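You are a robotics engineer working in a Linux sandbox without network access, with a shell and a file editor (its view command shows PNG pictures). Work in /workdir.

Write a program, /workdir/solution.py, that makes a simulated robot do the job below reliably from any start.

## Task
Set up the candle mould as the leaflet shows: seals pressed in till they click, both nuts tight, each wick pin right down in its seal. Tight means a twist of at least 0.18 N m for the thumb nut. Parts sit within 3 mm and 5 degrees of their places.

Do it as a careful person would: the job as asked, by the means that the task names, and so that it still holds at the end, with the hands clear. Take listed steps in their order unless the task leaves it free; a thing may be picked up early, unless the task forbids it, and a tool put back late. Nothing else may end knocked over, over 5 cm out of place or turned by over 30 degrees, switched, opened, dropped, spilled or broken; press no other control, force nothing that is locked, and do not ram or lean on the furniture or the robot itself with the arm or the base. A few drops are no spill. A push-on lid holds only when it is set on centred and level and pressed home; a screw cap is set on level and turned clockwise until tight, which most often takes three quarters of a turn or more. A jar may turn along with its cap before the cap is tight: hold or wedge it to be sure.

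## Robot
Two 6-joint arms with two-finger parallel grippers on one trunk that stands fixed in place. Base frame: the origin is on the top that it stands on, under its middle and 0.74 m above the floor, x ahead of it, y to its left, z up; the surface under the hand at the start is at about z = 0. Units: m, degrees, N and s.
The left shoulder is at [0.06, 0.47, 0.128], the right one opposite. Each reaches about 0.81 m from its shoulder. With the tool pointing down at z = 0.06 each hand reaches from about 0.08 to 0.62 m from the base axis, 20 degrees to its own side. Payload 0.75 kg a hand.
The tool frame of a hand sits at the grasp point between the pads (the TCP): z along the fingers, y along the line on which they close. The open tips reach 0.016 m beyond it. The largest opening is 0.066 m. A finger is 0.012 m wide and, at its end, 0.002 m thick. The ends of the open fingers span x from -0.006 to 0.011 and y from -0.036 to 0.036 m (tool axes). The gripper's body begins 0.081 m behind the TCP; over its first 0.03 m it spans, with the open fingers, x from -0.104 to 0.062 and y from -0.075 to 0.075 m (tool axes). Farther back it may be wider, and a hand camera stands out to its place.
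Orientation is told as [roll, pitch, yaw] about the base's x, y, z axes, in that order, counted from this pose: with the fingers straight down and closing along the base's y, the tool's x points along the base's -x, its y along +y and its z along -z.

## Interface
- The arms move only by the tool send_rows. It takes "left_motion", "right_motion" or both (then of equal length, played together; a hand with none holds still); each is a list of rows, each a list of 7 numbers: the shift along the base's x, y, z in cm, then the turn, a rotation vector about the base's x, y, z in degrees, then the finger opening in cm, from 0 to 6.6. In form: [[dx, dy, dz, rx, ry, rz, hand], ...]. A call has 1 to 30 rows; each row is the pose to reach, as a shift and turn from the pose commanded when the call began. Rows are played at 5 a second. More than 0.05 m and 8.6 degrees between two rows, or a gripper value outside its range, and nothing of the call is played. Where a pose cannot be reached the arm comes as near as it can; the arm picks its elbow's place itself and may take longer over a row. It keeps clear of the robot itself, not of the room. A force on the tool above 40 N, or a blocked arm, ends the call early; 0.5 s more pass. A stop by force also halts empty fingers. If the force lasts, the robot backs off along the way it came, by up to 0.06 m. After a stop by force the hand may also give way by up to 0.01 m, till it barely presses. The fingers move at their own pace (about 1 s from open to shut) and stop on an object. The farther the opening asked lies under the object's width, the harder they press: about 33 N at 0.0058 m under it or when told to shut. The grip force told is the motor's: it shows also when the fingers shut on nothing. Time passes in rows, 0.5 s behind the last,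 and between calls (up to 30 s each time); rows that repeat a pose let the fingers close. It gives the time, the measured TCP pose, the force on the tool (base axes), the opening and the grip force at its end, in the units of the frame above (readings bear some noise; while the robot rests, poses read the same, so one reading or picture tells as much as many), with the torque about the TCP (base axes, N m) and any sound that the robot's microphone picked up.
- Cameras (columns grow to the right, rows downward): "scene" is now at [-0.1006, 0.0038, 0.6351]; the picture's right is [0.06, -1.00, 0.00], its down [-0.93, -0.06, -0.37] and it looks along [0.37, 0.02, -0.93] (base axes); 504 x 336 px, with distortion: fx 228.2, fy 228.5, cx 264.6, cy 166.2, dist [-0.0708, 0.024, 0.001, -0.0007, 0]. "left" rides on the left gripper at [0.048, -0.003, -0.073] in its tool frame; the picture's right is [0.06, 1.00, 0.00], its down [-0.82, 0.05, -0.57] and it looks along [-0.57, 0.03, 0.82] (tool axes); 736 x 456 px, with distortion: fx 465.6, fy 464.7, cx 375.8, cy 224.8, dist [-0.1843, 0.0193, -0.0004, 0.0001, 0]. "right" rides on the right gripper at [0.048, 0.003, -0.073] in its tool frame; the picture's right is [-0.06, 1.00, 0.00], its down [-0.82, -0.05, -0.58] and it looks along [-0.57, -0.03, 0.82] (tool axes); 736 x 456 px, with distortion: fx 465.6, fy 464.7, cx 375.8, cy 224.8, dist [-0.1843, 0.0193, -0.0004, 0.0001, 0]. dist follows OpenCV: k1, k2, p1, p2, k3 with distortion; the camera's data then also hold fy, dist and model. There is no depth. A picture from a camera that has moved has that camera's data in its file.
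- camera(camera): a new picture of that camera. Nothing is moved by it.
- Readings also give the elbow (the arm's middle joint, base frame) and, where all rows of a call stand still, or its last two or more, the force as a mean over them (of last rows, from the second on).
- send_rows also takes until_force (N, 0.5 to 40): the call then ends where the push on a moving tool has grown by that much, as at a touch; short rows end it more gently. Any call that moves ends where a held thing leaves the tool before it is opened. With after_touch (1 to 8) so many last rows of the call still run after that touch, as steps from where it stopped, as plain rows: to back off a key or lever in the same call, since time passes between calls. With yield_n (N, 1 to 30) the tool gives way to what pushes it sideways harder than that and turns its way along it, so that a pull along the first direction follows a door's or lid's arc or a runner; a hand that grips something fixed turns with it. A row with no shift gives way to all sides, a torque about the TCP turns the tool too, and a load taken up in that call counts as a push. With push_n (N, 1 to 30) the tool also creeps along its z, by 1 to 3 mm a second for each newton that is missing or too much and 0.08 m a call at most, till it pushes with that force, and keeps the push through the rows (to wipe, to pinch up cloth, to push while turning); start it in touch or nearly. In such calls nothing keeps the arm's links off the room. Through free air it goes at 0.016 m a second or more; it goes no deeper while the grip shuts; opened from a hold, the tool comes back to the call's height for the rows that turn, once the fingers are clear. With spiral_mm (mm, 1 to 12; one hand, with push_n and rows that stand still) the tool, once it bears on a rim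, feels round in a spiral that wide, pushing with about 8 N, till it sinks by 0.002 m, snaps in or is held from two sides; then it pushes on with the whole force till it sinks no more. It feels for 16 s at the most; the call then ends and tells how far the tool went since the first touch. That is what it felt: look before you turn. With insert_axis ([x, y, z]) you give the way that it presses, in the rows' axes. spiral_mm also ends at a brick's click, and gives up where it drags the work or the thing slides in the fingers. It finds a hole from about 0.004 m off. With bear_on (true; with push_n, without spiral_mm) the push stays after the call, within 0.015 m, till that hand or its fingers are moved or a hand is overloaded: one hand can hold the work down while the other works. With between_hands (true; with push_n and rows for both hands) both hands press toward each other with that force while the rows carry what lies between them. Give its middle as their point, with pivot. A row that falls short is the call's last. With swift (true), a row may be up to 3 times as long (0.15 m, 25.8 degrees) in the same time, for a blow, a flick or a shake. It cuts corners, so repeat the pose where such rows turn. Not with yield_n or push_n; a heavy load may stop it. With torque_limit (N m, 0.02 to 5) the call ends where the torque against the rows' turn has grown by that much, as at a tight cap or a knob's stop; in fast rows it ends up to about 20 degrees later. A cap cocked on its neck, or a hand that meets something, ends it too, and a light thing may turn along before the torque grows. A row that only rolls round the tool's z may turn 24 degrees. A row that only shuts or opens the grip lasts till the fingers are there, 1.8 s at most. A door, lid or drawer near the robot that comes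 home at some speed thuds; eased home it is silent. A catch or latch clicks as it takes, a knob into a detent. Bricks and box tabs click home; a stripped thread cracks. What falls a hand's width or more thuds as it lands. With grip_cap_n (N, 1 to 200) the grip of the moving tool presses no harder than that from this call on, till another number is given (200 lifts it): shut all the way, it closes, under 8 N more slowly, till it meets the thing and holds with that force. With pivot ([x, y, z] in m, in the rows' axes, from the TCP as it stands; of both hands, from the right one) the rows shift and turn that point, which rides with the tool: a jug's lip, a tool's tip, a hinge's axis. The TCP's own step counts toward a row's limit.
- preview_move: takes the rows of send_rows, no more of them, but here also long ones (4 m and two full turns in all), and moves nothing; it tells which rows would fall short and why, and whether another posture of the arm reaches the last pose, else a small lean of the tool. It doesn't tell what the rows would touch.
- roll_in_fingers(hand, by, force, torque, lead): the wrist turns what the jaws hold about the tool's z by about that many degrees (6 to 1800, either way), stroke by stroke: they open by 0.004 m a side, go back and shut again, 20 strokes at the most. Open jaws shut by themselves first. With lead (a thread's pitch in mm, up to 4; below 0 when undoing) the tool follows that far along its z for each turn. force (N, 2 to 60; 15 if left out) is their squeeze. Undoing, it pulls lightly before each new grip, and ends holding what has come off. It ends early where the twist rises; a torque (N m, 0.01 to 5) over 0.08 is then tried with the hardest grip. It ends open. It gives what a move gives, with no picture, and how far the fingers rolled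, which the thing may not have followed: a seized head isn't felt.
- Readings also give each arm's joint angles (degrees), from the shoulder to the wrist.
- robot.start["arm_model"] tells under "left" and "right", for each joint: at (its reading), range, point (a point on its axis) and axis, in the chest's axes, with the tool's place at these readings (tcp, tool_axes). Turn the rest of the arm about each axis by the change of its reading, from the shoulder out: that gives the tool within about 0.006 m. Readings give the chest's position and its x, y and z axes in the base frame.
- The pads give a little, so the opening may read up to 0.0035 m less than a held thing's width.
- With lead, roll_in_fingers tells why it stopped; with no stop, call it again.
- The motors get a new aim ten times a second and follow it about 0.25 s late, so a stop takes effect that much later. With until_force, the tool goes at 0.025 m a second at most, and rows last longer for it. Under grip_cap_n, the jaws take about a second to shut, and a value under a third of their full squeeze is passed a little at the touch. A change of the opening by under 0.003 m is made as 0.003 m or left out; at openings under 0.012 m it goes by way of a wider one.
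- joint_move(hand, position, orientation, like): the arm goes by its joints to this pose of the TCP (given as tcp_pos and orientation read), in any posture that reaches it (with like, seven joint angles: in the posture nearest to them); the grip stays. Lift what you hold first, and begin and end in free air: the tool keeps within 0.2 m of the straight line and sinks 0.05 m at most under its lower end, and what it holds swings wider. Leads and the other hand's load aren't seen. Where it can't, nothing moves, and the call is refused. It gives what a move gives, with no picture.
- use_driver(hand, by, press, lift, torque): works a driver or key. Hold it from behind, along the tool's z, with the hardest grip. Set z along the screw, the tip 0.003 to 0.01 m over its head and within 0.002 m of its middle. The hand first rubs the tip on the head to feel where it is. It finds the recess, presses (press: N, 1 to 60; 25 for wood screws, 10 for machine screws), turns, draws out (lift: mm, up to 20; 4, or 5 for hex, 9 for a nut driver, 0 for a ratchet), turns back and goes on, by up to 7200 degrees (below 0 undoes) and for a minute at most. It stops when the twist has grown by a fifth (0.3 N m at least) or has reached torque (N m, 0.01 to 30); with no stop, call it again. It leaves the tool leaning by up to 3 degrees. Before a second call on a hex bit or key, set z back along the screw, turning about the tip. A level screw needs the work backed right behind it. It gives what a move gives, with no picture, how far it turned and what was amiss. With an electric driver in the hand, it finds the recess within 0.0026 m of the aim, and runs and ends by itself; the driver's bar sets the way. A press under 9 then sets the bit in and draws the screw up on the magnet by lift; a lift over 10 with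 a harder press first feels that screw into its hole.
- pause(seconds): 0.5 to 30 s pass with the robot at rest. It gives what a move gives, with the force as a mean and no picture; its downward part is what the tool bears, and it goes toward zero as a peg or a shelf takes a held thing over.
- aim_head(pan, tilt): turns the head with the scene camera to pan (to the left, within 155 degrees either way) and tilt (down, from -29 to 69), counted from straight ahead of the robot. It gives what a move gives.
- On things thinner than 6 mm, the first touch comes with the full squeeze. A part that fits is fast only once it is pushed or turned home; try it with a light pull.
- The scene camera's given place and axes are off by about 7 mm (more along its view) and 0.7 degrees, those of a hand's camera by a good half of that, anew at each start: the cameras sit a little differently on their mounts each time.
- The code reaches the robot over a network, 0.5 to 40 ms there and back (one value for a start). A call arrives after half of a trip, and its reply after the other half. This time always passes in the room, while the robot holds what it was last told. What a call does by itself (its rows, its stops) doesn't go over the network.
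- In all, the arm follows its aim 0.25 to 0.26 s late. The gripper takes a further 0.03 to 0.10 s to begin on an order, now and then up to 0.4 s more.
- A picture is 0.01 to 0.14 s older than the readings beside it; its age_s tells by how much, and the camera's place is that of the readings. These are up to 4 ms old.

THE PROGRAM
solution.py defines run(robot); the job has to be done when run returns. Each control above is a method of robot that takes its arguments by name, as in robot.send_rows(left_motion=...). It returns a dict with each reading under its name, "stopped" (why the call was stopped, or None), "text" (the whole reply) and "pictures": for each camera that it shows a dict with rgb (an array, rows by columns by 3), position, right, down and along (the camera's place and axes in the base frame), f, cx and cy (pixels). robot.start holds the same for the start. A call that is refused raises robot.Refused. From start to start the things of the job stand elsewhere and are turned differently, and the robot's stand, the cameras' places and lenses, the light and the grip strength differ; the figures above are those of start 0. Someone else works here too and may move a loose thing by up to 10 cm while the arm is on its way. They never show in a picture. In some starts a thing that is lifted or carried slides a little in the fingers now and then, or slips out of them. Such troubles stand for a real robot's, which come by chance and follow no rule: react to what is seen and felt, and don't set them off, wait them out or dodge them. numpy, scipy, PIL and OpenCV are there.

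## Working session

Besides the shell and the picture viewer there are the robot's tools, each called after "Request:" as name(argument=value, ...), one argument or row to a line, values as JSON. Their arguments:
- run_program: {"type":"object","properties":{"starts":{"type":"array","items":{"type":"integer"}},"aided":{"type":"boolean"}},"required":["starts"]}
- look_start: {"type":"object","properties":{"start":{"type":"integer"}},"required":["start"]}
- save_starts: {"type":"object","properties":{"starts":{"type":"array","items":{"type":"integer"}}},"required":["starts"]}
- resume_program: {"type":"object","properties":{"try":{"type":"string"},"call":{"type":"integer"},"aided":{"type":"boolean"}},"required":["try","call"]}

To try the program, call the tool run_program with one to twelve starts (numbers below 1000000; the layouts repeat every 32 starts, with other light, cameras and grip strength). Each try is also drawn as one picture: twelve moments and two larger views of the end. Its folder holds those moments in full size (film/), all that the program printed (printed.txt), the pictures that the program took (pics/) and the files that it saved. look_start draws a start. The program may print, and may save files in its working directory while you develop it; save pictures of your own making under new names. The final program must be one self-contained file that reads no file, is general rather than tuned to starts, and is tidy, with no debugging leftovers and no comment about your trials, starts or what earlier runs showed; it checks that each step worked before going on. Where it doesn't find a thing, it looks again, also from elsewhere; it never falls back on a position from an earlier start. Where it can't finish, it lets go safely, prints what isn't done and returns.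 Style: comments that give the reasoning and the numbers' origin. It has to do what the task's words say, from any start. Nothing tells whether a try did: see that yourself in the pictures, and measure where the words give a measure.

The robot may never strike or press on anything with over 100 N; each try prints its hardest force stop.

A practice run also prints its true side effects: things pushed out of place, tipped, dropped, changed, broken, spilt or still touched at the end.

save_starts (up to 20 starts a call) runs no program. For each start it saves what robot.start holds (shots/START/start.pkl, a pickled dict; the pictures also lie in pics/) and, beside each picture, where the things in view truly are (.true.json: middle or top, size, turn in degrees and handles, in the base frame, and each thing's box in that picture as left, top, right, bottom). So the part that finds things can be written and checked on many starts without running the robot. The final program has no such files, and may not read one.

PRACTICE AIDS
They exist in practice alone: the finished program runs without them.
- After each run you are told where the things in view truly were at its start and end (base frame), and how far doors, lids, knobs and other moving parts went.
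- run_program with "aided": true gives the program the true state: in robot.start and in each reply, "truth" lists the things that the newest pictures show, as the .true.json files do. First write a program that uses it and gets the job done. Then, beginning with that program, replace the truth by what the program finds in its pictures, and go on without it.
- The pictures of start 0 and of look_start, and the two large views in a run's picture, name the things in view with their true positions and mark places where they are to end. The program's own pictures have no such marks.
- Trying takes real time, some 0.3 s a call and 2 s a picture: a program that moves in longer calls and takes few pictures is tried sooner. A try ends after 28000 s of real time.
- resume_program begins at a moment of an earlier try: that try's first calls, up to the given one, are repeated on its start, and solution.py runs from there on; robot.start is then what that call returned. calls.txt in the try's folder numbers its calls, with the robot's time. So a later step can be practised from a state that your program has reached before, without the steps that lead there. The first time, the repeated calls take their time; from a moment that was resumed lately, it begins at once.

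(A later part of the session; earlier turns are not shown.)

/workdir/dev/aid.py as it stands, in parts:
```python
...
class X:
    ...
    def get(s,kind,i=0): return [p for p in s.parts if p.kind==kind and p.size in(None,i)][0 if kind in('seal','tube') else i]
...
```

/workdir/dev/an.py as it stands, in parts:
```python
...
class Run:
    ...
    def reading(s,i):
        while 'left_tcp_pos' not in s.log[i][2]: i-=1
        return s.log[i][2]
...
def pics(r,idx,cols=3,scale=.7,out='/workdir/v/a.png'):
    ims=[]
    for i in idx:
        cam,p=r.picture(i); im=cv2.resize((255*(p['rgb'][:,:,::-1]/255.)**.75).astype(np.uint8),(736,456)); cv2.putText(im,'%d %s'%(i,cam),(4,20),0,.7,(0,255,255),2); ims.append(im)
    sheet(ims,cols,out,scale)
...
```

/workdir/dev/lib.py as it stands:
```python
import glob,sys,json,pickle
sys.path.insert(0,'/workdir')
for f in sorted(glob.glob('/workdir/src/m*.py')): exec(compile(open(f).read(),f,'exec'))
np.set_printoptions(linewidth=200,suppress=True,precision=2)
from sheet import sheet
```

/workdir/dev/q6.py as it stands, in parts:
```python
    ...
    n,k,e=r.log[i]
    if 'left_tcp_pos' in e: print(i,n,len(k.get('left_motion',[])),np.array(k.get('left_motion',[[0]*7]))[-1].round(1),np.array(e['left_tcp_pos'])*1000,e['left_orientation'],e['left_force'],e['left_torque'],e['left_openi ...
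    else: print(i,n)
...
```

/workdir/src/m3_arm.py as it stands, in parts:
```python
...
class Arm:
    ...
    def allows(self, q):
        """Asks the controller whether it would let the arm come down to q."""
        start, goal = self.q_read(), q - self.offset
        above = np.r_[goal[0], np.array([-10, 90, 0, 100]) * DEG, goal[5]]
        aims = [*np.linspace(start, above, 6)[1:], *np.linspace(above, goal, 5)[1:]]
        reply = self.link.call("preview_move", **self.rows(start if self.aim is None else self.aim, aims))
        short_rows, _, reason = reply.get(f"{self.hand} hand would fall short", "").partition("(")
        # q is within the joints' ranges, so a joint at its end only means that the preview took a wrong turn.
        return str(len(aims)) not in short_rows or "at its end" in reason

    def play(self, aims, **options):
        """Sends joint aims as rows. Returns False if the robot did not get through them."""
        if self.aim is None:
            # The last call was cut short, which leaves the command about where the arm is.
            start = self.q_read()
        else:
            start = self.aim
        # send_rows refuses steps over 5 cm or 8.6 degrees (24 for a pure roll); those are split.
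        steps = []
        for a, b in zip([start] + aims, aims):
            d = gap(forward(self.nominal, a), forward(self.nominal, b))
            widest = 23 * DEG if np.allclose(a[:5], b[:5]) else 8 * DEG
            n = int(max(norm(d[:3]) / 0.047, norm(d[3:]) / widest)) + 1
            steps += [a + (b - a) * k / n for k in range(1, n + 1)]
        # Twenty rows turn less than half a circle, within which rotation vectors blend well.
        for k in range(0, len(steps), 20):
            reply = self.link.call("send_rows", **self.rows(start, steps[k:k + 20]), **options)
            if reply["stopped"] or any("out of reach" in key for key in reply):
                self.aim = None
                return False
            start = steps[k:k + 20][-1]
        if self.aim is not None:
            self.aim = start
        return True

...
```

Request:
run_program(
  starts=[160,157,156,136,137,138,139,140,141,142,143,144],
)

```text
start 160: the program ran to its end; ended at 255 s after 99 calls; force stops 0; side effects: none; picture: runs/044_start160/film.png
truly, at the start (base frame, m): small mould tube middle [0.332, 0.099, 0.038], turned -56.0 degrees; medium mould tube middle [0.269, 0.177, 0.038], turned 49.0 degrees; large mould tube middle [0.505, 0.273, 0.038], turned 147.0 degrees; pouring pan middle [0.03, -0.262, 0.011], turned -29.0 degrees; wick bridge middle [0.176, -0.35, 0.008], turned -90.0 degrees; wick pin middle [0.336, 0.284, 0.072], turned -90.0 degrees; wick pin middle [0.336, 0.24, 0.072], turned -90.0 degrees; wick pin middle [0.336, 0.194, 0.072], turned -90.0 degrees; small seal middle [0.06, 0.167, 0.014], turned 89.0 degrees; medium seal middle [-0.003, 0.341, 0.014], turned -164.0 degrees; large seal middle [0.156, 0.136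, 0.014], turned -25.0 degrees; thumb nut middle [0.299, -0.17, 0.008], turned 157.0 degrees; thumb nut middle [0.275, -0.352, 0.008], turned 80.0 degrees; amber pane middle [0.285, -0.56, 0.044], turned 0.0 degrees; amber pane middle [0.285, -0.608, 0.044], turned 0.0 degrees; mould leaflet middle [0.484, -0.054, 0.133], turned -95.0 degrees
truly, at the end (base frame, m): small mould tube middle [0.332, 0.099, 0.038], turned -56.0 degrees; medium mould tube middle [0.277, 0.266, 0.038], turned 51.0 degrees; large mould tube middle [0.505, 0.273, 0.038], turned 147.0 degrees; pouring pan middle [0.03, -0.262, 0.011], turned -29.0 degrees; wick bridge middle [0.176, -0.35, 0.008], turned -90.0 degrees; wick pin middle [0.336, 0.284, 0.072], turned -90.0 degrees; wick pin middle [0.336, 0.24, 0.072], turned -90.0 degrees; wick pin middle [0.336, 0.194, 0.072], turned -90.0 degrees; small seal middle [0.205, 0.026, 0.029], turned 63.0 degrees; medium seal middle [-0.003, 0.341, 0.014], turned -164.0 degrees; large seal middle [0.205, -0.08, 0.029], turned -22.0 degrees; thumb nut middle [0.299, -0.17, 0.008], turned 157.0 degrees; thumb nut middle [0.275, -0.352, 0.008], turned 80.0 degrees; amber pane middle [0.285, -0.56, 0.044], turned 0.0 degrees; amber pane middle [0.285, -0.608, 0.044], turned 0.0 degrees; grooved post middle [0.155, -0.561, 0.055], turned 90.0 degrees
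medium seal: no grip gets the medium seal to its seat
medium seal: no grip gets the medium seal to its seat
medium seal: no grip gets the medium seal to its seat
Stopped: the medium seal can't be got at. Steps not done: seal, tube, pan, bridge, nut, tightening, pin.
real 628 cpu 70 calls 100

start 157: the program ran to its end; ended at 1171 s after 667 calls; force stops 0; side effects: none; picture: runs/044_start157/film.png
truly, at the start (base frame, m): small mould tube middle [0.408, 0.105, 0.038], turned 103.0 degrees; medium mould tube middle [0.411, 0.21, 0.038], turned -31.0 degrees; large mould tube middle [0.341, 0.314, 0.038], turned -2.0 degrees; pouring pan middle [0.107, -0.246, 0.011], turned -75.0 degrees; wick bridge middle [0.303, -0.215, 0.008], turned -99.0 degrees; wick pin middle [0.436, 0.384, 0.072], turned -90.0 degrees; wick pin middle [0.436, 0.34, 0.072], turned -90.0 degrees; wick pin middle [0.436, 0.294, 0.072], turned -90.0 degrees; small seal middle [0.227, 0.347, 0.014], turned 59.0 degrees; medium seal middle [0.26, 0.535, 0.014], turned 79.0 degrees; large seal middle [0.16, 0.143, 0.014], turned -117.0 degrees; thumb nut middle [0.383, 0.019, 0.008], turned -8.0 degrees; thumb nut middle [0.491, -0.106, 0.008], turned 46.0 degrees; grooved post middle [0.255, -0.461, 0.055], turned 90.0 degrees; grooved post middle [0.255, -0.507, 0.055], turned 90.0 degrees; grooved post middle [0.255, -0.553, 0.055], turned 90.0 degrees
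truly, at the end (base frame, m): small mould tube middle [0.305, 0.126, 0.069], turned 54.0 degrees; medium mould tube middle [0.305, 0.077, 0.069], turned -50.0 degrees; large mould tube middle [0.305, 0.02, 0.069], turned -56.0 degrees; pouring pan middle [0.305, 0.07, 0.112], turned -90.0 degrees; wick bridge middle [0.305, 0.069, 0.131], turned -90.0 degrees; wick pin middle [0.305, 0.125, 0.092], turned -74.0 degrees; wick pin middle [0.305, 0.019, 0.092], turned 111.0 degrees; wick pin middle [0.304, 0.077, 0.092], turned 115.0 degrees; small seal middle [0.305, 0.126, 0.029], turned 27.0 degrees; medium seal middle [0.305, 0.077, 0.029], turned 1.0 degrees; large seal middle [0.305, 0.02, 0.029], turned -96.0 degrees; thumb nut middle [0.305, 0.168, 0.147], turned 175.0 degrees; thumb nut middle [0.305, -0.028, 0.147], turned 49.0 degrees; grooved post middle [0.255, -0.461, 0.055], turned 90.0 degrees; grooved post middle [0.255, -0.507, 0.055], turned 90.0 degrees; grooved post middle [0.255, -0.553, 0.055], turned 90.0 degrees
The mould is set up.
real 2992 cpu 116 calls 668

start 156: the program ran to its end; ended at 1206 s after 683 calls; force stops 0; side effects: none; picture: runs/044_start156/film.png
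truly, at the start (base frame, m): small mould tube middle [0.369, 0.323, 0.038], turned -147.0 degrees; medium mould tube middle [0.462, 0.081, 0.038], turned 15.0 degrees; large mould tube middle [0.178, 0.259, 0.038], turned -92.0 degrees; pouring pan middle [0.117, -0.1, 0.011], turned -103.0 degrees; wick bridge middle [0.265, -0.307, 0.008], turned -121.0 degrees; wick pin middle [0.436, 0.284, 0.072], turned -90.0 degrees; wick pin middle [0.436, 0.24, 0.072], turned -90.0 degrees; wick pin middle [0.436, 0.194, 0.072], turned -90.0 degrees; small seal middle [0.363, 0.139, 0.014], turned -20.0 degrees; medium seal middle [0.168, 0.35, 0.014], turned 76.0 degrees; large seal middle [0.163, 0.118, 0.014], turned -104.0 degrees; thumb nut middle [0.397, -0.152, 0.008], turned 165.0 degrees; thumb nut middle [0.462, -0.246, 0.008], turned 110.0 degrees; grooved post middle [0.255, -0.561, 0.055], turned 90.0 degrees; grooved post middle [0.255, -0.607, 0.055], turned 90.0 degrees; amber pane middle [0.385, -0.56, 0.044], turned 0.0 degrees
truly, at the end (base frame, m): small mould tube middle [0.303, 0.026, 0.069], turned 147.0 degrees; medium mould tube middle [0.304, -0.022, 0.069], turned -33.0 degrees; large mould tube middle [0.304, -0.08, 0.069], turned -50.0 degrees; pouring pan middle [0.303, -0.03, 0.112], turned -90.0 degrees; wick bridge middle [0.304, -0.03, 0.131], turned -90.0 degrees; wick pin middle [0.304, -0.081, 0.093], turned -121.0 degrees; wick pin middle [0.303, -0.023, 0.092], turned -105.0 degrees; wick pin middle [0.303, 0.026, 0.092], turned -36.0 degrees; small seal middle [0.303, 0.026, 0.029], turned -178.0 degrees; medium seal middle [0.304, -0.023, 0.029], turned -171.0 degrees; large seal middle [0.304, -0.08, 0.029], turned -69.0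 degrees; thumb nut middle [0.305, -0.128, 0.147], turned 167.0 degrees; thumb nut middle [0.303, 0.068, 0.147], turned 156.0 degrees; grooved post middle [0.255, -0.561, 0.055], turned 90.0 degrees; grooved post middle [0.255, -0.607, 0.055], turned 90.0 degrees; amber pane middle [0.385, -0.56, 0.044], turned 0.0 degrees
The mould is set up.
real 2981 cpu 97 calls 684

start 136: the program ran to its end; ended at 1212 s after 689 calls; force stops 0; side effects: none; picture: runs/044_start136/film.png
truly, at the start (base frame, m): small mould tube middle [0.478, -0.013, 0.038], turned -168.0 degrees; medium mould tube middle [0.274, 0.401, 0.038], turned 38.0 degrees; large mould tube middle [0.54, 0.3, 0.038], turned -135.0 degrees; pouring pan middle [0.084, -0.168, 0.011], turned -133.0 degrees; wick bridge middle [0.24, -0.321, 0.008], turned -90.0 degrees; wick pin middle [0.436, 0.285, 0.072], turned -90.0 degrees; wick pin middle [0.436, 0.24, 0.072], turned -90.0 degrees; wick pin middle [0.436, 0.195, 0.072], turned -90.0 degrees; small seal middle [0.269, 0.255, 0.014], turned 31.0 degrees; medium seal middle [0.342, 0.202, 0.014], turned 54.0 degrees; large seal middle [0.409, 0.095, 0.014], turned 46.0 degrees; thumb nut middle [0.422, -0.11, 0.008], turned -93.0 degrees; thumb nut middle [0.363, -0.215, 0.008], turned 51.0 degrees; mould base middle [0.305, -0.03, 0.076], turned -90.0 degrees; mould leaflet middle [0.628, -0.087, 0.133], turned -89.0 degrees
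truly, at the end (base frame, m): small mould tube middle [0.305, 0.026, 0.069], turned -150.0 degrees; medium mould tube middle [0.305, -0.023, 0.069], turned 20.0 degrees; large mould tube middle [0.305, -0.08, 0.069], turned 161.0 degrees; pouring pan middle [0.305, -0.03, 0.112], turned -90.0 degrees; wick bridge middle [0.305, -0.03, 0.131], turned -90.0 degrees; wick pin middle [0.304, -0.023, 0.092], turned -102.0 degrees; wick pin middle [0.305, 0.026, 0.092], turned -43.0 degrees; wick pin middle [0.305, -0.081, 0.093], turned 138.0 degrees; small seal middle [0.305, 0.026, 0.029], turned -64.0 degrees; medium seal middle [0.305, -0.023, 0.029], turned 37.0 degrees; large seal middle [0.305, -0.08, 0.029], turned -122.0 degrees; thumb nut middle [0.305, 0.068, 0.147], turned -167.0 degrees; thumb nut middle [0.305, -0.128, 0.147], turned 1.0 degrees; grooved post middle [0.255, -0.561, 0.055], turned 90.0 degrees; amber pane middle [0.385, -0.56, 0.044], turned 0.0 degrees; grooved post middle [0.255, -0.607, 0.055], turned 90.0 degrees
  [106] stopped in row 5 (left hand): the held thing left the tool; the commanded pose is now the measured one
large seal: the left arm was stopped
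The large seal has slipped out of the fingers.
bridge: the bridge needs another grip
The mould is set up.
real 2965 cpu 118 calls 690

start 137: the program ran to its end; ended at 1352 s after 678 calls; force stops 0; side effects: none; picture: runs/044_start137/film.png
truly, at the start (base frame, m): small mould tube middle [0.361, 0.402, 0.038], turned 154.0 degrees; medium mould tube middle [0.414, 0.01, 0.038], turned 60.0 degrees; large mould tube middle [0.396, 0.092, 0.038], turned -173.0 degrees; pouring pan middle [0.13, -0.04, 0.011], turned 106.0 degrees; wick bridge middle [0.243, -0.259, 0.008], turned -92.0 degrees; wick pin middle [0.436, 0.334, 0.072], turned -90.0 degrees; wick pin middle [0.436, 0.29, 0.072], turned -90.0 degrees; wick pin middle [0.436, 0.244, 0.072], turned -90.0 degrees; small seal middle [0.247, 0.307, 0.014], turned 87.0 degrees; medium seal middle [0.161, 0.356, 0.014], turned 176.0 degrees; large seal middle [0.299, 0.188, 0.014], turned 154.0 degrees; thumb nut middle [0.421, -0.072, 0.008], turned -150.0 degrees; thumb nut middle [0.408, -0.201, 0.008], turned -150.0 degrees; grooved post middle [0.255, -0.511, 0.055], turned 90.0 degrees; grooved post middle [0.255, -0.557, 0.055], turned 90.0 degrees; amber pane middle [0.385, -0.51, 0.044], turned 0.0 degrees
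truly, at the end (base frame, m): small mould tube middle [0.305, 0.076, 0.069], turned 95.0 degrees; medium mould tube middle [0.305, 0.027, 0.069], turned 25.0 degrees; large mould tube middle [0.305, -0.03, 0.069], turned 165.0 degrees; pouring pan middle [0.305, 0.02, 0.112], turned -90.0 degrees; wick bridge middle [0.304, 0.02, 0.131], turned -90.0 degrees; wick pin middle [0.304, 0.027, 0.092], turned -129.0 degrees; wick pin middle [0.305, -0.03, 0.092], turned 138.0 degrees; wick pin middle [0.305, 0.075, 0.092], turned -59.0 degrees; small seal middle [0.305, 0.076, 0.029], turned 26.0 degrees; medium seal middle [0.305, 0.027, 0.029], turned 104.0 degrees; large seal middle [0.305, -0.03, 0.029], turned -160.0 degrees; thumb nut middle [0.305, 0.118, 0.147], turned 151.0 degrees; thumb nut middle [0.305, -0.078, 0.147], turned -161.0 degrees; grooved post middle [0.255, -0.511, 0.055], turned 90.0 degrees; grooved post middle [0.255, -0.557, 0.055], turned 90.0 degrees; amber pane middle [0.385, -0.51, 0.044], turned 0.0 degrees
The mould is set up.
real 3340 cpu 264 calls 679

start 138: the program ran to its end; ended at 1259 s after 683 calls; force stops 0; side effects: none; picture: runs/044_start138/film.png
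truly, at the start (base frame, m): small mould tube middle [0.325, 0.203, 0.038], turned 152.0 degrees; medium mould tube middle [0.538, 0.23, 0.038], turned 60.0 degrees; large mould tube middle [0.389, 0.343, 0.038], turned 44.0 degrees; pouring pan middle [0.1, -0.214, 0.011], turned 111.0 degrees; wick bridge middle [0.355, -0.297, 0.008], turned -82.0 degrees; wick pin middle [0.436, 0.24, 0.072], turned -90.0 degrees; wick pin middle [0.436, 0.194, 0.072], turned -90.0 degrees; small seal middle [0.13, 0.213, 0.014], turned 91.0 degrees; medium seal middle [0.17, 0.321, 0.014], turned 173.0 degrees; large seal middle [0.108, -0.026, 0.014], turned -67.0 degrees; thumb nut middle [0.453, -0.209, 0.008], turned -176.0 degrees; thumb nut middle [0.426, -0.304, 0.008], turned 68.0 degrees; mould base middle [0.305, -0.03, 0.076], turned -90.0 degrees; mould leaflet middle [0.59, -0.07, 0.133], turned -90.0 degrees
truly, at the end (base frame, m): small mould tube middle [0.304, 0.026, 0.069], turned 103.0 degrees; medium mould tube middle [0.304, -0.023, 0.069], turned 0.0 degrees; large mould tube middle [0.304, -0.08, 0.069], turned -23.0 degrees; pouring pan middle [0.304, -0.03, 0.112], turned -90.0 degrees; wick bridge middle [0.304, -0.03, 0.131], turned -90.0 degrees; wick pin middle [0.304, -0.081, 0.093], turned -114.0 degrees; wick pin middle [0.304, -0.023, 0.092], turned -102.0 degrees; wick pin middle [0.304, 0.026, 0.092], turned -32.0 degrees; small seal middle [0.304, 0.026, 0.029], turned 28.0 degrees; medium seal middle [0.304, -0.023, 0.029], turned -82.0 degrees; large seal middle [0.304, -0.08, 0.029], turned 33.0 degrees; thumb nut middle [0.304, -0.128, 0.147], turned 154.0 degrees; thumb nut middle [0.304, 0.068, 0.147], turned 108.0 degrees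; grooved post middle [0.255, -0.561, 0.055], turned 90.0 degrees; amber pane middle [0.385, -0.56, 0.044], turned 0.0 degrees; grooved post middle [0.255, -0.607, 0.055], turned 90.0 degrees
The mould is set up.
real 3178 cpu 172 calls 684

start 139: the program ran to its end; ended at 1209 s after 667 calls; force stops 0; side effects: none; picture: runs/044_start139/film.png
truly, at the start (base frame, m): small mould tube middle [0.323, 0.315, 0.038], turned -93.0 degrees; medium mould tube middle [0.522, 0.295, 0.038], turned 152.0 degrees; large mould tube middle [0.442, 0.008, 0.038], turned 150.0 degrees; pouring pan middle [0.146, -0.211, 0.011], turned 106.0 degrees; wick bridge middle [0.333, -0.331, 0.008], turned -106.0 degrees; wick pin middle [0.436, 0.284, 0.072], turned -90.0 degrees; wick pin middle [0.436, 0.24, 0.072], turned -90.0 degrees; wick pin middle [0.436, 0.194, 0.072], turned -90.0 degrees; small seal middle [0.123, 0.123, 0.014], turned -140.0 degrees; medium seal middle [0.198, 0.402, 0.014], turned 155.0 degrees; large seal middle [0.271, 0.198, 0.014], turned 19.0 degrees; thumb nut middle [0.385, -0.119, 0.008], turned 6.0 degrees; thumb nut middle [0.463, -0.233, 0.008], turned 43.0 degrees; mould base middle [0.305, -0.03, 0.076], turned -90.0 degrees; mould leaflet middle [0.618, -0.03, 0.133], turned -90.0 degrees
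truly, at the end (base frame, m): small mould tube middle [0.304, 0.027, 0.069], turned -123.0 degrees; medium mould tube middle [0.304, -0.022, 0.069], turned 80.0 degrees; large mould tube middle [0.304, -0.08, 0.069], turned 120.0 degrees; pouring pan middle [0.304, -0.03, 0.112], turned -90.0 degrees; wick bridge middle [0.304, -0.03, 0.131], turned -90.0 degrees; wick pin middle [0.304, -0.08, 0.093], turned -110.0 degrees; wick pin middle [0.304, -0.023, 0.092], turned -114.0 degrees; wick pin middle [0.304, 0.026, 0.092], turned -43.0 degrees; small seal middle [0.304, 0.026, 0.029], turned 113.0 degrees; medium seal middle [0.304, -0.023, 0.029], turned -127.0 degrees; large seal middle [0.305, -0.08, 0.029], turned 21.0 degrees; thumb nut middle [0.304, 0.068, 0.147], turned 18.0 degrees; thumb nut middle [0.305, -0.128, 0.147], turned 124.0 degrees; grooved post middle [0.255, -0.561, 0.055], turned 90.0 degrees; amber pane middle [0.385, -0.56, 0.044], turned 0.0 degrees; grooved post middle [0.255, -0.607, 0.055], turned 90.0 degrees
  [253] stopped in row 8 (right hand): the held thing left the tool; the commanded pose is now the measured one
  [253] heard thud
nut: the right arm was stopped
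The nut has slipped out of the fingers.
  [341] stopped in row 11 (right hand): the held thing left the tool; the commanded pose is now the measured one
nut: the right arm was stopped
The nut has slipped out of the fingers.
The mould is set up.
real 3091 cpu 142 calls 668

start 140: the program ran to its end; ended at 1206 s after 669 calls; force stops 0; side effects: none; picture: runs/044_start140/film.png
truly, at the start (base frame, m): small mould tube middle [0.152, 0.257, 0.038], turned 94.0 degrees; medium mould tube middle [0.22, 0.308, 0.038], turned -25.0 degrees; large mould tube middle [0.539, 0.387, 0.038], turned 29.0 degrees; pouring pan middle [0.424, -0.014, 0.011], turned -81.0 degrees; wick bridge middle [0.386, -0.294, 0.008], turned -97.0 degrees; wick pin middle [0.436, 0.284, 0.072], turned -90.0 degrees; wick pin middle [0.436, 0.24, 0.072], turned -90.0 degrees; wick pin middle [0.436, 0.194, 0.072], turned -90.0 degrees; small seal middle [0.175, 0.171, 0.014], turned 71.0 degrees; medium seal middle [0.443, 0.378, 0.014], turned 157.0 degrees; large seal middle [0.356, 0.164, 0.014], turned -80.0 degrees; thumb nut middle [0.331, -0.224, 0.008], turned -95.0 degrees; thumb nut middle [0.537, -0.264, 0.008], turned -35.0 degrees; mould base middle [0.305, -0.03, 0.076], turned -90.0 degrees; mould leaflet middle [0.597, 0.044, 0.133], turned -86.0 degrees
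truly, at the end (base frame, m): small mould tube middle [0.301, 0.027, 0.069], turned 77.0 degrees; medium mould tube middle [0.302, -0.022, 0.069], turned -115.0 degrees; large mould tube middle [0.302, -0.079, 0.069], turned -37.0 degrees; pouring pan middle [0.302, -0.03, 0.112], turned -89.0 degrees; wick bridge middle [0.302, -0.03, 0.131], turned -89.0 degrees; wick pin middle [0.302, -0.023, 0.092], turned -123.0 degrees; wick pin middle [0.303, -0.08, 0.092], turned 150.0 degrees; wick pin middle [0.301, 0.026, 0.092], turned -48.0 degrees; small seal middle [0.301, 0.027, 0.029], turned -3.0 degrees; medium seal middle [0.302, -0.022, 0.029], turned 103.0 degrees; large seal middle [0.303, -0.079, 0.029], turned -146.0 degrees; thumb nut middle [0.303, -0.127, 0.147], turned -145.0 degrees; thumb nut middle [0.301, 0.069, 0.147], turned 13.0 degrees; grooved post middle [0.255, -0.561, 0.055], turned 90.0 degrees; amber pane middle [0.385, -0.56, 0.044], turned 0.0 degrees; grooved post middle [0.255, -0.607, 0.055], turned 90.0 degrees
medium seal: the fingers did not close on the medium seal
The mould is set up.
real 2966 cpu 126 calls 670

start 141: the program ran to its end; ended at 1462 s after 719 calls; force stops 0; side effects: none; picture: runs/044_start141/film.png
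truly, at the start (base frame, m): small mould tube middle [0.152, 0.054, 0.038], turned -121.0 degrees; medium mould tube middle [0.21, 0.119, 0.038], turned -154.0 degrees; large mould tube middle [0.114, 0.238, 0.038], turned -69.0 degrees; pouring pan middle [0.111, -0.202, 0.011], turned 120.0 degrees; wick bridge middle [0.319, -0.309, 0.008], turned -114.0 degrees; wick pin middle [0.436, 0.284, 0.072], turned -90.0 degrees; wick pin middle [0.436, 0.24, 0.072], turned -90.0 degrees; wick pin middle [0.436, 0.194, 0.072], turned -90.0 degrees; small seal middle [0.405, 0.099, 0.014], turned -86.0 degrees; medium seal middle [0.368, 0.306, 0.014], turned 61.0 degrees; large seal middle [0.361, 0.162, 0.014], turned 81.0 degrees; thumb nut middle [0.395, -0.028, 0.008], turned -110.0 degrees; thumb nut middle [0.414, -0.17, 0.008], turned -169.0 degrees; mould base middle [0.305, -0.03, 0.076], turned -90.0 degrees; mould leaflet middle [0.589, 0.052, 0.133], turned -91.0 degrees
truly, at the end (base frame, m): small mould tube middle [0.304, 0.026, 0.069], turned 143.0 degrees; medium mould tube middle [0.304, -0.023, 0.069], turned -173.0 degrees; large mould tube middle [0.303, -0.08, 0.069], turned -6.0 degrees; pouring pan middle [0.304, -0.03, 0.112], turned -90.0 degrees; wick bridge middle [0.304, -0.03, 0.131], turned -90.0 degrees; wick pin middle [0.304, -0.024, 0.092], turned -121.0 degrees; wick pin middle [0.304, 0.026, 0.092], turned -57.0 degrees; wick pin middle [0.304, -0.08, 0.092], turned 126.0 degrees; small seal middle [0.304, 0.026, 0.029], turned -122.0 degrees; medium seal middle [0.304, -0.023, 0.029], turned -12.0 degrees; large seal middle [0.304, -0.08, 0.029], turned 20.0 degrees; thumb nut middle [0.304, 0.068, 0.147], turned 149.0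 degrees; thumb nut middle [0.304, -0.128, 0.147], turned 175.0 degrees; grooved post middle [0.255, -0.561, 0.055], turned 90.0 degrees; amber pane middle [0.385, -0.56, 0.044], turned 0.0 degrees; grooved post middle [0.255, -0.607, 0.055], turned 90.0 degrees
The mould is set up.
real 3577 cpu 266 calls 720

start 142: the program ran to its end; ended at 1139 s after 657 calls; force stops 0; side effects: none; picture: runs/044_start142/film.png
truly, at the start (base frame, m): small mould tube middle [0.204, -0.107, 0.038], turned 2.0 degrees; medium mould tube middle [0.267, 0.461, 0.038], turned -166.0 degrees; large mould tube middle [0.102, 0.169, 0.038], turned -142.0 degrees; pouring pan middle [0.248, -0.289, 0.011], turned -109.0 degrees; wick bridge middle [0.378, -0.166, 0.008], turned -89.0 degrees; wick pin middle [0.436, 0.334, 0.072], turned -90.0 degrees; wick pin middle [0.436, 0.29, 0.072], turned -90.0 degrees; wick pin middle [0.436, 0.244, 0.072], turned -90.0 degrees; small seal middle [0.263, 0.239, 0.014], turned -118.0 degrees; medium seal middle [0.345, 0.316, 0.014], turned -91.0 degrees; large seal middle [0.196, 0.104, 0.014], turned -77.0 degrees; thumb nut middle [0.403, 0.0, 0.008], turned 155.0 degrees; thumb nut middle [0.364, -0.336, 0.008], turned 34.0 degrees; mould base middle [0.305, 0.02, 0.076], turned -90.0 degrees; mould leaflet middle [0.589, 0.048, 0.133], turned -86.0 degrees; grooved post middle [0.255, -0.511, 0.055], turned 90.0 degrees
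truly, at the end (base frame, m): small mould tube middle [0.305, 0.076, 0.069], turned -4.0 degrees; medium mould tube middle [0.305, 0.027, 0.069], turned 128.0 degrees; large mould tube middle [0.305, -0.03, 0.069], turned -106.0 degrees; pouring pan middle [0.306, 0.02, 0.112], turned -90.0 degrees; wick bridge middle [0.305, 0.019, 0.131], turned -90.0 degrees; wick pin middle [0.305, -0.031, 0.092], turned -108.0 degrees; wick pin middle [0.305, 0.075, 0.092], turned -60.0 degrees; wick pin middle [0.305, 0.026, 0.093], turned 121.0 degrees; small seal middle [0.305, 0.076, 0.029], turned 177.0 degrees; medium seal middle [0.305, 0.027, 0.029], turned -14.0 degrees; large seal middle [0.306, -0.03, 0.029], turned -70.0 degrees; thumb nut middle [0.305, 0.118, 0.147], turned 75.0 degrees; thumb nut middle [0.306, -0.078, 0.147], turned 36.0 degrees; grooved post middle [0.255, -0.511, 0.055], turned 90.0 degrees; grooved post middle [0.255, -0.557, 0.055], turned 90.0 degrees; amber pane middle [0.385, -0.51, 0.044], turned 0.0 degrees
  [258] stopped in row 5 (right hand): the held thing left the tool; the commanded pose is now the measured one
nut: the right arm was stopped
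The nut has slipped out of the fingers.
The mould is set up.
real 2896 cpu 133 calls 658

start 143: the program ran to its end; ended at 1398 s after 674 calls; force stops 0; side effects: none; picture: runs/044_start143/film.png
truly, at the start (base frame, m): small mould tube middle [0.363, 0.126, 0.038], turned -55.0 degrees; medium mould tube middle [0.118, 0.048, 0.038], turned 136.0 degrees; large mould tube middle [0.422, -0.032, 0.038], turned -67.0 degrees; pouring pan middle [0.131, -0.137, 0.011], turned -66.0 degrees; wick bridge middle [0.254, -0.342, 0.008], turned -102.0 degrees; wick pin middle [0.436, 0.285, 0.072], turned -90.0 degrees; wick pin middle [0.436, 0.24, 0.072], turned -90.0 degrees; wick pin middle [0.436, 0.195, 0.072], turned -90.0 degrees; small seal middle [0.236, 0.206, 0.014], turned 10.0 degrees; medium seal middle [0.315, 0.22, 0.014], turned -8.0 degrees; large seal middle [0.443, 0.089, 0.014], turned 64.0 degrees; thumb nut middle [0.351, -0.218, 0.008], turned -93.0 degrees; thumb nut middle [0.375, -0.293, 0.008], turned -34.0 degrees; mould base middle [0.305, -0.03, 0.076], turned -90.0 degrees; mould leaflet middle [0.612, 0.05, 0.133], turned -91.0 degrees
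truly, at the end (base frame, m): small mould tube middle [0.304, 0.026, 0.069], turned -152.0 degrees; medium mould tube middle [0.304, -0.023, 0.069], turned 63.0 degrees; large mould tube middle [0.303, -0.081, 0.069], turned -38.0 degrees; pouring pan middle [0.303, -0.031, 0.112], turned -91.0 degrees; wick bridge middle [0.303, -0.031, 0.131], turned -91.0 degrees; wick pin middle [0.303, -0.081, 0.092], turned -112.0 degrees; wick pin middle [0.304, -0.024, 0.092], turned -97.0 degrees; wick pin middle [0.304, 0.025, 0.092], turned -39.0 degrees; small seal middle [0.304, 0.026, 0.029], turned -34.0 degrees; medium seal middle [0.304, -0.023, 0.029], turned -17.0 degrees; large seal middle [0.303, -0.08, 0.029], turned 94.0 degrees; thumb nut middle [0.303, -0.128, 0.147], turned -148.0 degrees; thumb nut middle [0.305, 0.068, 0.147], turned 117.0 degrees; grooved post middle [0.255, -0.561, 0.055], turned 90.0 degrees; grooved post middle [0.255, -0.607, 0.055], turned 90.0 degrees; amber pane middle [0.385, -0.56, 0.044], turned 0.0 degrees
The mould is set up.
real 3407 cpu 285 calls 675

start 144: the program ran to its end; ended at 1567 s after 719 calls; force stops 0; side effects: none; picture: runs/044_start144/film.png
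truly, at the start (base frame, m): small mould tube middle [0.1, -0.064, 0.038], turned -41.0 degrees; medium mould tube middle [0.357, 0.404, 0.038], turned -145.0 degrees; large mould tube middle [0.056, 0.105, 0.038], turned 174.0 degrees; pouring pan middle [0.069, -0.254, 0.011], turned 59.0 degrees; wick bridge middle [0.314, -0.265, 0.008], turned -96.0 degrees; wick pin middle [0.385, 0.335, 0.072], turned -90.0 degrees; wick pin middle [0.386, 0.29, 0.072], turned -90.0 degrees; wick pin middle [0.386, 0.245, 0.072], turned -90.0 degrees; small seal middle [0.225, 0.292, 0.014], turned -73.0 degrees; medium seal middle [0.266, 0.385, 0.014], turned 112.0 degrees; large seal middle [0.271, 0.223, 0.014], turned -68.0 degrees; thumb nut middle [0.369, -0.077, 0.008], turned 117.0 degrees; thumb nut middle [0.448, -0.23, 0.008], turned 95.0 degrees; mould base middle [0.255, 0.02, 0.076], turned -90.0 degrees; mould leaflet middle [0.566, 0.026, 0.133], turned -93.0 degrees
truly, at the end (base frame, m): small mould tube middle [0.256, 0.076, 0.069], turned -99.0 degrees; medium mould tube middle [0.255, 0.028, 0.069], turned 177.0 degrees; large mould tube middle [0.254, -0.029, 0.069], turned -121.0 degrees; pouring pan middle [0.255, 0.02, 0.112], turned -91.0 degrees; wick bridge middle [0.255, 0.02, 0.131], turned -91.0 degrees; wick pin middle [0.385, 0.335, 0.072], turned -90.0 degrees; wick pin middle [0.253, 0.028, 0.193], turned 108.0 degrees; wick pin middle [0.254, -0.03, 0.092], turned 127.0 degrees; small seal middle [0.256, 0.076, 0.029], turned -125.0 degrees; medium seal middle [0.255, 0.027, 0.029], turned 46.0 degrees; large seal middle [0.254, -0.03, 0.029], turned -141.0 degrees; thumb nut middle [0.253, -0.078, 0.147], turned 107.0 degrees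; thumb nut middle [0.257, 0.118, 0.147], turned 49.0 degrees; amber pane middle [0.335, -0.51, 0.044], turned 0.0 degrees; grooved post middle [0.205, -0.511, 0.055], turned 90.0 degrees; amber pane middle [0.335, -0.558, 0.044], turned 0.0 degrees
  [213] stopped in row 10 (right hand): the held thing left the tool; the commanded pose is now the measured one
pan: the right arm was stopped
The pan has slipped out of the fingers.
  [403] stopped in row 8 (left hand): the held thing left the tool; the commanded pose is now the measured one
nut: the left arm was stopped
The nut has slipped out of the fingers.
The pin has slipped out of the fingers.
pin: the pin does not sit right
Stopped: not found: pin. Steps not done: pin.
real 3903 cpu 408 calls 720
```

```bash
cd /workdir/dev && python3 an.py 044_start160 55 100 settle,stage,grasp,local | cut -c1-200; grep -n -i "preview" ../runs/044_start160/trace.txt | cut -c1-330 | tail -20
```

```text
56 157s grip small seal short -0.1 F 33
69 187s mould (-0.6 0.4 0.1|-0.0 -0.0 0.0) sup 0.88 n 210
69 187s seated small seal sup 0.97 n 44 (-0.2 -0.0 0.1|0.0 -0.0 -0.0)
== 75 196s plan large seal cost 0.3 True left 20 [ 0.2  -0.08  0.01]
77 204s measure large seal flip 0 sup 0.76 n 111 moved (0.0 -0.4 0.2|-0.0 -0.0 0.0) no truth
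83 214s grip large seal short 1.2 F 30
97 246s mould (-0.0 0.4 0.3|0.0 -0.0 0.1) sup 0.90 n 192
97 246s seated large seal sup 0.96 n 47 (-0.4 -0.0 -0.3|-0.0 -0.0 0.0)
97 246s trouble no grip gets the medium seal to its seat
97 246s trouble no grip gets the medium seal to its seat
97 246s trouble no grip gets the medium seal to its seat
```

```bash
cd /workdir/dev && python3 an.py 044_start144 610 720 settle | cut -c1-200
```

```text
610 1093s ease left 34.35186084823116 25.592833905335343 [0.9, -1.0, -9.1]
611 1094s ease left 25.592833905335343 16.130010079218494 [0.5, -2.1, -8.2]
612 1096s ease left 16.130010079218494 5.647578437652068 [1.0, -2.6, -6.3]
617 1110s grasp sup 0.93 n 61 (-0.8 0.1 0.4|0.1 -0.2 0.2) no truth
617 1110s grasp sup 0.93 n 61 (-0.8 0.1 0.5|0.1 -0.2 0.2) no truth
617 1110s tip 0.9698605304867106 15 0.01474359527180786
617 1110s grasp sup 0.97 n 15 (-0.8 0.1 0.5|0.1 -0.2 0.2) no truth
617 1110s local sup 0.91 n 67 (0.4 -0.4 0.2|-0.0 -0.0 -0.0)
622 1119s stage 91 (-0.4 0.8 1.9|-0.3 -0.4 -0.4) [-0.1, -0.2, 5.0] 
623 1122s stage 69 (-0.1 0.1 0.9|-0.0 -0.4 -0.3) [1.4, 0.0, 4.3] 
624 1124s stage 47 (-0.7 0.7 1.2|-0.2 -0.7 -0.9) [0.7, 0.1, 3.7] 
625 1126s stage 25 (-0.4 1.2 1.7|-0.5 -0.6 -0.6) [1.2, -0.8, 4.2] 
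626 1130s stage 0 (-0.0 0.5 0.7|-0.3 -0.7 -0.6) [0.5, -0.1, 4.5] 
632 1140s mould (-0.2 0.2 -0.3|0.0 0.0 -0.1) sup 0.66 n 443
632 1140s seated pin sup 0.57 n 35 (-0.8 -0.6 7.1|0.1 -0.1 -0.0)
636 1146s poke (0.5 -0.3 0.6|0.6 0.0 -0.6) [0.4, -0.9, 2.5]
637 1148s poke (0.4 -0.3 0.1|0.4 0.1 -0.4) [-3.1, 7.9, -0.7]
638 1149s poke (0.6 -0.4 0.0|-0.0 -0.3 -0.3) [-3.2, 6.8, 2.6]
641 1153s mould (0.0 0.1 -0.1|0.0 0.0 -0.0) sup 0.67 n 438
641 1153s seated pin sup 0.63 n 35 (0.1 -0.1 -0.7|0.0 -0.0 0.0)
== 643 1153s plan pin cost 0.2 True left -60 [0.25 0.03 0.04]
645 1158s measure pin flip 0 sup 0.84 n 33 moved (-0.1 -0.1 1.0|0.0 -0.0 -0.0) no truth
648 1163s grip pin short 1.7 F 32
649 1165s ease left 58.21592288636759 47.08991956850664 [1.4, -0.3, -7.6]
650 1166s ease left 47.08991956850664 35.782750499643576 [2.0, -0.3, -7.9]
651 1167s ease left 35.782750499643576 24.179057614921255 [2.2, -0.7, -7.8]
652 1169s ease left 24.179057614921255 14.010177489055614 [3.1, -1.0, -8.1]
653 1170s ease left 14.010177489055614 3.339715899558809 [1.4, -1.1, -6.6]
657 1181s grasp sup 0.93 n 57 (-0.8 0.0 0.4|0.3 0.2 0.5) no truth
657 1181s grasp sup 0.94 n 57 (-0.9 0.0 0.7|0.3 0.2 0.5) no truth
657 1181s tip 0.9955705361092007 15 0.0005430246358952958
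657 1181s grasp sup 1.00 n 15 (-0.9 0.0 0.6|0.3 0.2 0.5) no truth
657 1181s local sup 0.80 n 73 (0.4 -0.7 0.5|-0.0 -0.0 -0.0)
662 1190s stage 91 (-0.8 0.3 0.6|-0.2 0.0 -0.2) [12.2, -11.0, 2.1] 
663 1192s stage 69 (-2.7 -1.8 10.8|-2.4 0.2 -0.3) [4.8, -3.7, 13.9] 
667 1201s mould (-0.4 1.6 -0.4|0.1 0.0 -1.8) sup 0.67 n 461
667 1201s seated pin sup 0.26 n 34 (0.7 0.6 4.1|-0.1 0.1 0.0)
669 1204s mould (-0.1 -0.4 -0.4|0.0 0.0 0.1) sup 0.76 n 441
669 1204s seated pin sup 0.15 n 34 (-0.3 -0.1 3.7|0.0 -0.0 -0.0)
673 1212s find missing ['pin'] hints [[0.45, 0.14, 0.07], [0.43, -0.14, 0.07], [0.44, 0.01, 0.07], [0.39, 0.01, 0.07], [0.41, 0.14, 0.07], [-0.02, 0.38, 0.07], [0.38, -0.1, 0.07], [0.28, -0.1, 0.0], [
675 1218s find missing [] hints [[0.43, -0.14, 0.07], [0.44, 0.01, 0.07], [0.39, 0.01, 0.07]]
675 1218s trouble the pin does not sit right
== 677 1218s plan pin cost 0.2 True left -60 [0.26 0.03 0.04]
679 1230s measure pin flip 0 sup 0.04 n 33 moved (-5.8 -4.1 0.3|-0.0 0.0 0.0) no truth
683 1240s find missing ['pin'] hints [[0.43, -0.14, 0.07], [0.38, -0.13, 0.07], [0.35, 0.04, 0.07], [-0.02, -0.37, 0.07], [0.17, 0.11, 0.07], [-0.02, 0.38, 0.07], [0.2, 0.5, 0.07], [0.43, -0.04, 0.07]
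686 1255s find missing ['pin'] hints [[0.35, 0.04, 0.07], [-0.02, -0.37, 0.07], [0.17, 0.11, 0.07], [-0.02, 0.38, 0.07], [0.11, -0.35, 0.07], [0.2, 0.5, 0.07], [0.2, 0.06, 0.07], [0.53, -0.19, 0.07], 
689 1272s find missing ['pin'] hints [[-0.02, -0.37, 0.07], [0.17, 0.11, 0.07], [0.16, -0.47, 0.07], [0.17, -0.01, 0.0], [-0.02, 0.38, 0.07], [0.11, -0.35, 0.07], [0.11, 0.35, 0.07], [0.15, -0.4, 0.0]
689 1272s find missing ['pin'] hints [[0.16, -0.51, 0.07], [-0.02, -0.37, 0.07], [-0.02, -0.37, 0.07], [0.17, 0.11, 0.07], [0.16, -0.47, 0.07], [0.17, -0.01, 0.0], [-0.02, 0.38, 0.07], [0.11, -0.35, 0
693 1305s find missing ['pin'] hints [[-0.02, -0.37, 0.07], [0.17, 0.11, 0.07], [0.17, -0.01, 0.0], [-0.02, -0.37, 0.07], [-0.02, 0.38, 0.07], [0.31, -0.45, 0.07], [0.11, -0.35, 0.07], [0.11, 0.35, 0.
697 1329s find missing ['pin'] hints [[-0.02, -0.37, 0.07], [-0.02, -0.37, 0.07], [-0.02, 0.38, 0.07], [0.31, -0.45, 0.07], [0.11, -0.35, 0.07], [0.25, -0.43, 0.07], [0.11, 0.35, 0.07], [0.19, 0.5, 0.
697 1329s find missing ['pin'] hints [[-0.02, -0.37, 0.07], [-0.02, -0.37, 0.07], [-0.02, 0.38, 0.07], [0.31, -0.45, 0.07], [0.11, -0.35, 0.07], [0.32, -0.5, 0.07], [0.14, -0.4, 0.0], [0.25, -0.43, 0.
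700 1359s find missing ['pin'] hints [[-0.02, -0.37, 0.07], [-0.02, -0.37, 0.07], [-0.02, 0.38, 0.07], [0.11, -0.35, 0.07], [0.14, -0.4, 0.0], [0.11, 0.35, 0.07], [0.53, 0.24, 0.07], [0.19, 0.5, 0.07]
702 1374s find missing ['pin'] hints [[-0.02, -0.37, 0.07], [-0.02, 0.38, 0.07], [0.11, 0.35, 0.07], [0.53, 0.24, 0.07], [-0.04, -0.39, 0.0], [0.19, 0.5, 0.07], [-0.14, -0.39, 0.0], [0.2, 0.5, 0.07], 
705 1398s find missing ['pin'] hints [[-0.02, -0.37, 0.07], [-0.02, 0.38, 0.07], [-0.03, 0.37, 0.07], [0.53, 0.24, 0.07], [-0.04, -0.39, 0.0], [-0.14, -0.39, 0.0], [-0.03, -0.06, 0.0], [-0.02, -0.06, 
705 1398s find missing ['pin'] hints [[-0.02, -0.37, 0.07], [-0.02, 0.38, 0.07], [-0.03, 0.37, 0.07], [0.53, 0.24, 0.07], [-0.04, -0.39, 0.0], [-0.14, -0.39, 0.0], [-0.03, -0.06, 0.0], [-0.02, -0.06, 
709 1439s find missing ['pin'] hints [[-0.02, 0.38, 0.07], [0.16, 0.45, 0.0], [-0.03, 0.37, 0.07], [0.53, 0.24, 0.07], [-0.03, -0.06, 0.0], [0.11, 0.55, 0.0], [-0.02, -0.06, 0.0], [0.1, 0.5, 0.0], [0.
713 1480s find missing ['pin'] hints [[0.16, 0.45, 0.0], [0.53, 0.24, 0.07], [0.11, 0.55, 0.0], [0.1, 0.5, 0.0], [-0.03, -0.06, 0.0], [0.44, 0.4, 0.0], [-0.02, -0.06, 0.0], [0.53, -0.19, 0.07], [0.52,
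715 1506s find missing ['pin'] hints [[0.53, 0.24, 0.07], [-0.03, -0.06, 0.0], [0.44, 0.4, 0.0], [-0.12, 0.58, 0.0], [-0.02, -0.06, 0.0], [0.53, -0.19, 0.07], [0.52, 0.47, 0.07], [0.53, 0.36, 0.0], [0
718 1540s find missing ['pin'] hints [[0.53, 0.24, 0.07], [0.44, 0.4, 0.0], [-0.12, 0.58, 0.0], [0.53, -0.19, 0.07], [0.52, 0.47, 0.07], [0.53, 0.36, 0.0], [0.0, -0.43, 0.0]]
```

```bash
cd /workdir/dev && python3 - <<'E'
from an import *
r=Run('044_start144')
for i in range(657,668):
    e=r.log[i]; d=e[2]
    print(i,e[0],{k:d.get(k) for k in('time','stopped','left_tcp_pos','left_orientation','left_force','left_opening','left_grip_force','heard')})
    if e[0]=='send_rows': print('     ',np.round(e[1]['left_motion'][-1],2),len(e[1]['left_motion']))
pics(r,[617,657,667,669],cols=2,scale=1)
r=Run('044_start160')
for i,e in enumerate(r.log):
    if e[0]=='preview_move': print(i,e[2]['text'][:400].replace('\n',' | '))
E
```

```text
657 camera {'time': None, 'stopped': None, 'left_tcp_pos': None, 'left_orientation': None, 'left_force': None, 'left_opening': None, 'left_grip_force': None, 'heard': None}
658 send_rows {'time': 1183.2, 'stopped': None, 'left_tcp_pos': [0.2657, 0.0336, 0.2785], 'left_orientation': [-3.9, 61.7, 31.7], 'left_force': [-10.8, 9.6, -4.6], 'left_opening': 0.0123, 'left_grip_force': 32.3, 'heard': None}
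      [ 1.48 -0.05 -0.56  0.13 -0.35 -0.34  0.  ] 5
659 send_rows {'time': 1184.9, 'stopped': None, 'left_tcp_pos': [0.2656, 0.0338, 0.276], 'left_orientation': [-2.5, 61.6, 33.4], 'left_force': [11.5, -10.7, 1.8], 'left_opening': 0.0123, 'left_grip_force': 31.8, 'heard': None}
      [-0.52  0.17  0.71 -0.53 -0.58  0.22  0.  ] 6
660 send_rows {'time': 1186.7, 'stopped': None, 'left_tcp_pos': [0.2629, 0.0332, 0.2788], 'left_orientation': [-3.7, 61.5, 31.7], 'left_force': [4.0, -4.1, -3.7], 'left_opening': 0.0123, 'left_grip_force': 32.1, 'heard': None}
      [-0.17 -0.06  0.48 -0.68 -0.35 -0.63  0.  ] 6
661 send_rows {'time': 1188.4, 'stopped': None, 'left_tcp_pos': [0.2626, 0.0327, 0.2772], 'left_orientation': [-3.1, 61.8, 32.6], 'left_force': [10.8, -10.3, 0.3], 'left_opening': 0.0123, 'left_grip_force': 32.2, 'heard': None}
      [ 0.19  0.05 -0.41  0.44  0.73  0.72  0.  ] 6
662 send_rows {'time': 1190.2, 'stopped': None, 'left_tcp_pos': [0.2628, 0.0336, 0.2657], 'left_orientation': [-3.6, 61.9, 32.2], 'left_force': [12.2, -11.0, 2.1], 'left_opening': 0.0123, 'left_grip_force': 31.9, 'heard': None}
      [ 0.06 -0.01 -1.33 -0.03 -0.27  0.12  0.  ] 6
663 send_rows {'time': 1192.5, 'stopped': None, 'left_tcp_pos': [0.2613, 0.0313, 0.254], 'left_orientation': [-7.5, 63.1, 28.8], 'left_force': [4.8, -3.7, 13.9], 'left_opening': 0.0126, 'left_grip_force': 32.8, 'heard': None}
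      [ 0.29 -0.27 -3.26  0.94  0.98  0.17  0.  ] 9
664 send_rows {'time': 1194.5, 'stopped': None, 'left_tcp_pos': [0.2633, 0.0328, 0.2702], 'left_orientation': [-0.8, 60.2, 33.8], 'left_force': [-12.8, 9.4, -14.9], 'left_opening': 0.0126, 'left_grip_force': 31.7, 'heard': None}
      [-0.08  0.09  4.86 -0.28 -0.36 -0.54  0.  ] 7
665 pause {'time': 1196.5, 'stopped': None, 'left_tcp_pos': [0.2653, 0.0318, 0.2787], 'left_orientation': [-2.0, 61.7, 33.4], 'left_force': [-2.0, 0.8, -5.4], 'left_opening': 0.0, 'left_grip_force': 25.1, 'heard': None}
666 send_rows {'time': 1201.0, 'stopped': None, 'left_tcp_pos': [0.1847, 0.1167, 0.276], 'left_orientation': [-1.6, -4.0, -62.0], 'left_force': [4.0, -8.1, 3.6], 'left_opening': 0.0659, 'left_grip_force': 0.0, 'heard': None}
      [ -7.82   8.56  -1.03 -16.23 -73.14 -81.94   6.6 ] 19
667 camera {'time': None, 'stopped': None, 'left_tcp_pos': None, 'left_orientation': None, 'left_force': None, 'left_opening': None, 'left_grip_force': None, 'heard': None}Traceback (most recent call last):
  File "<stdin>", line 10, in <module>
KeyError: 'text'
```

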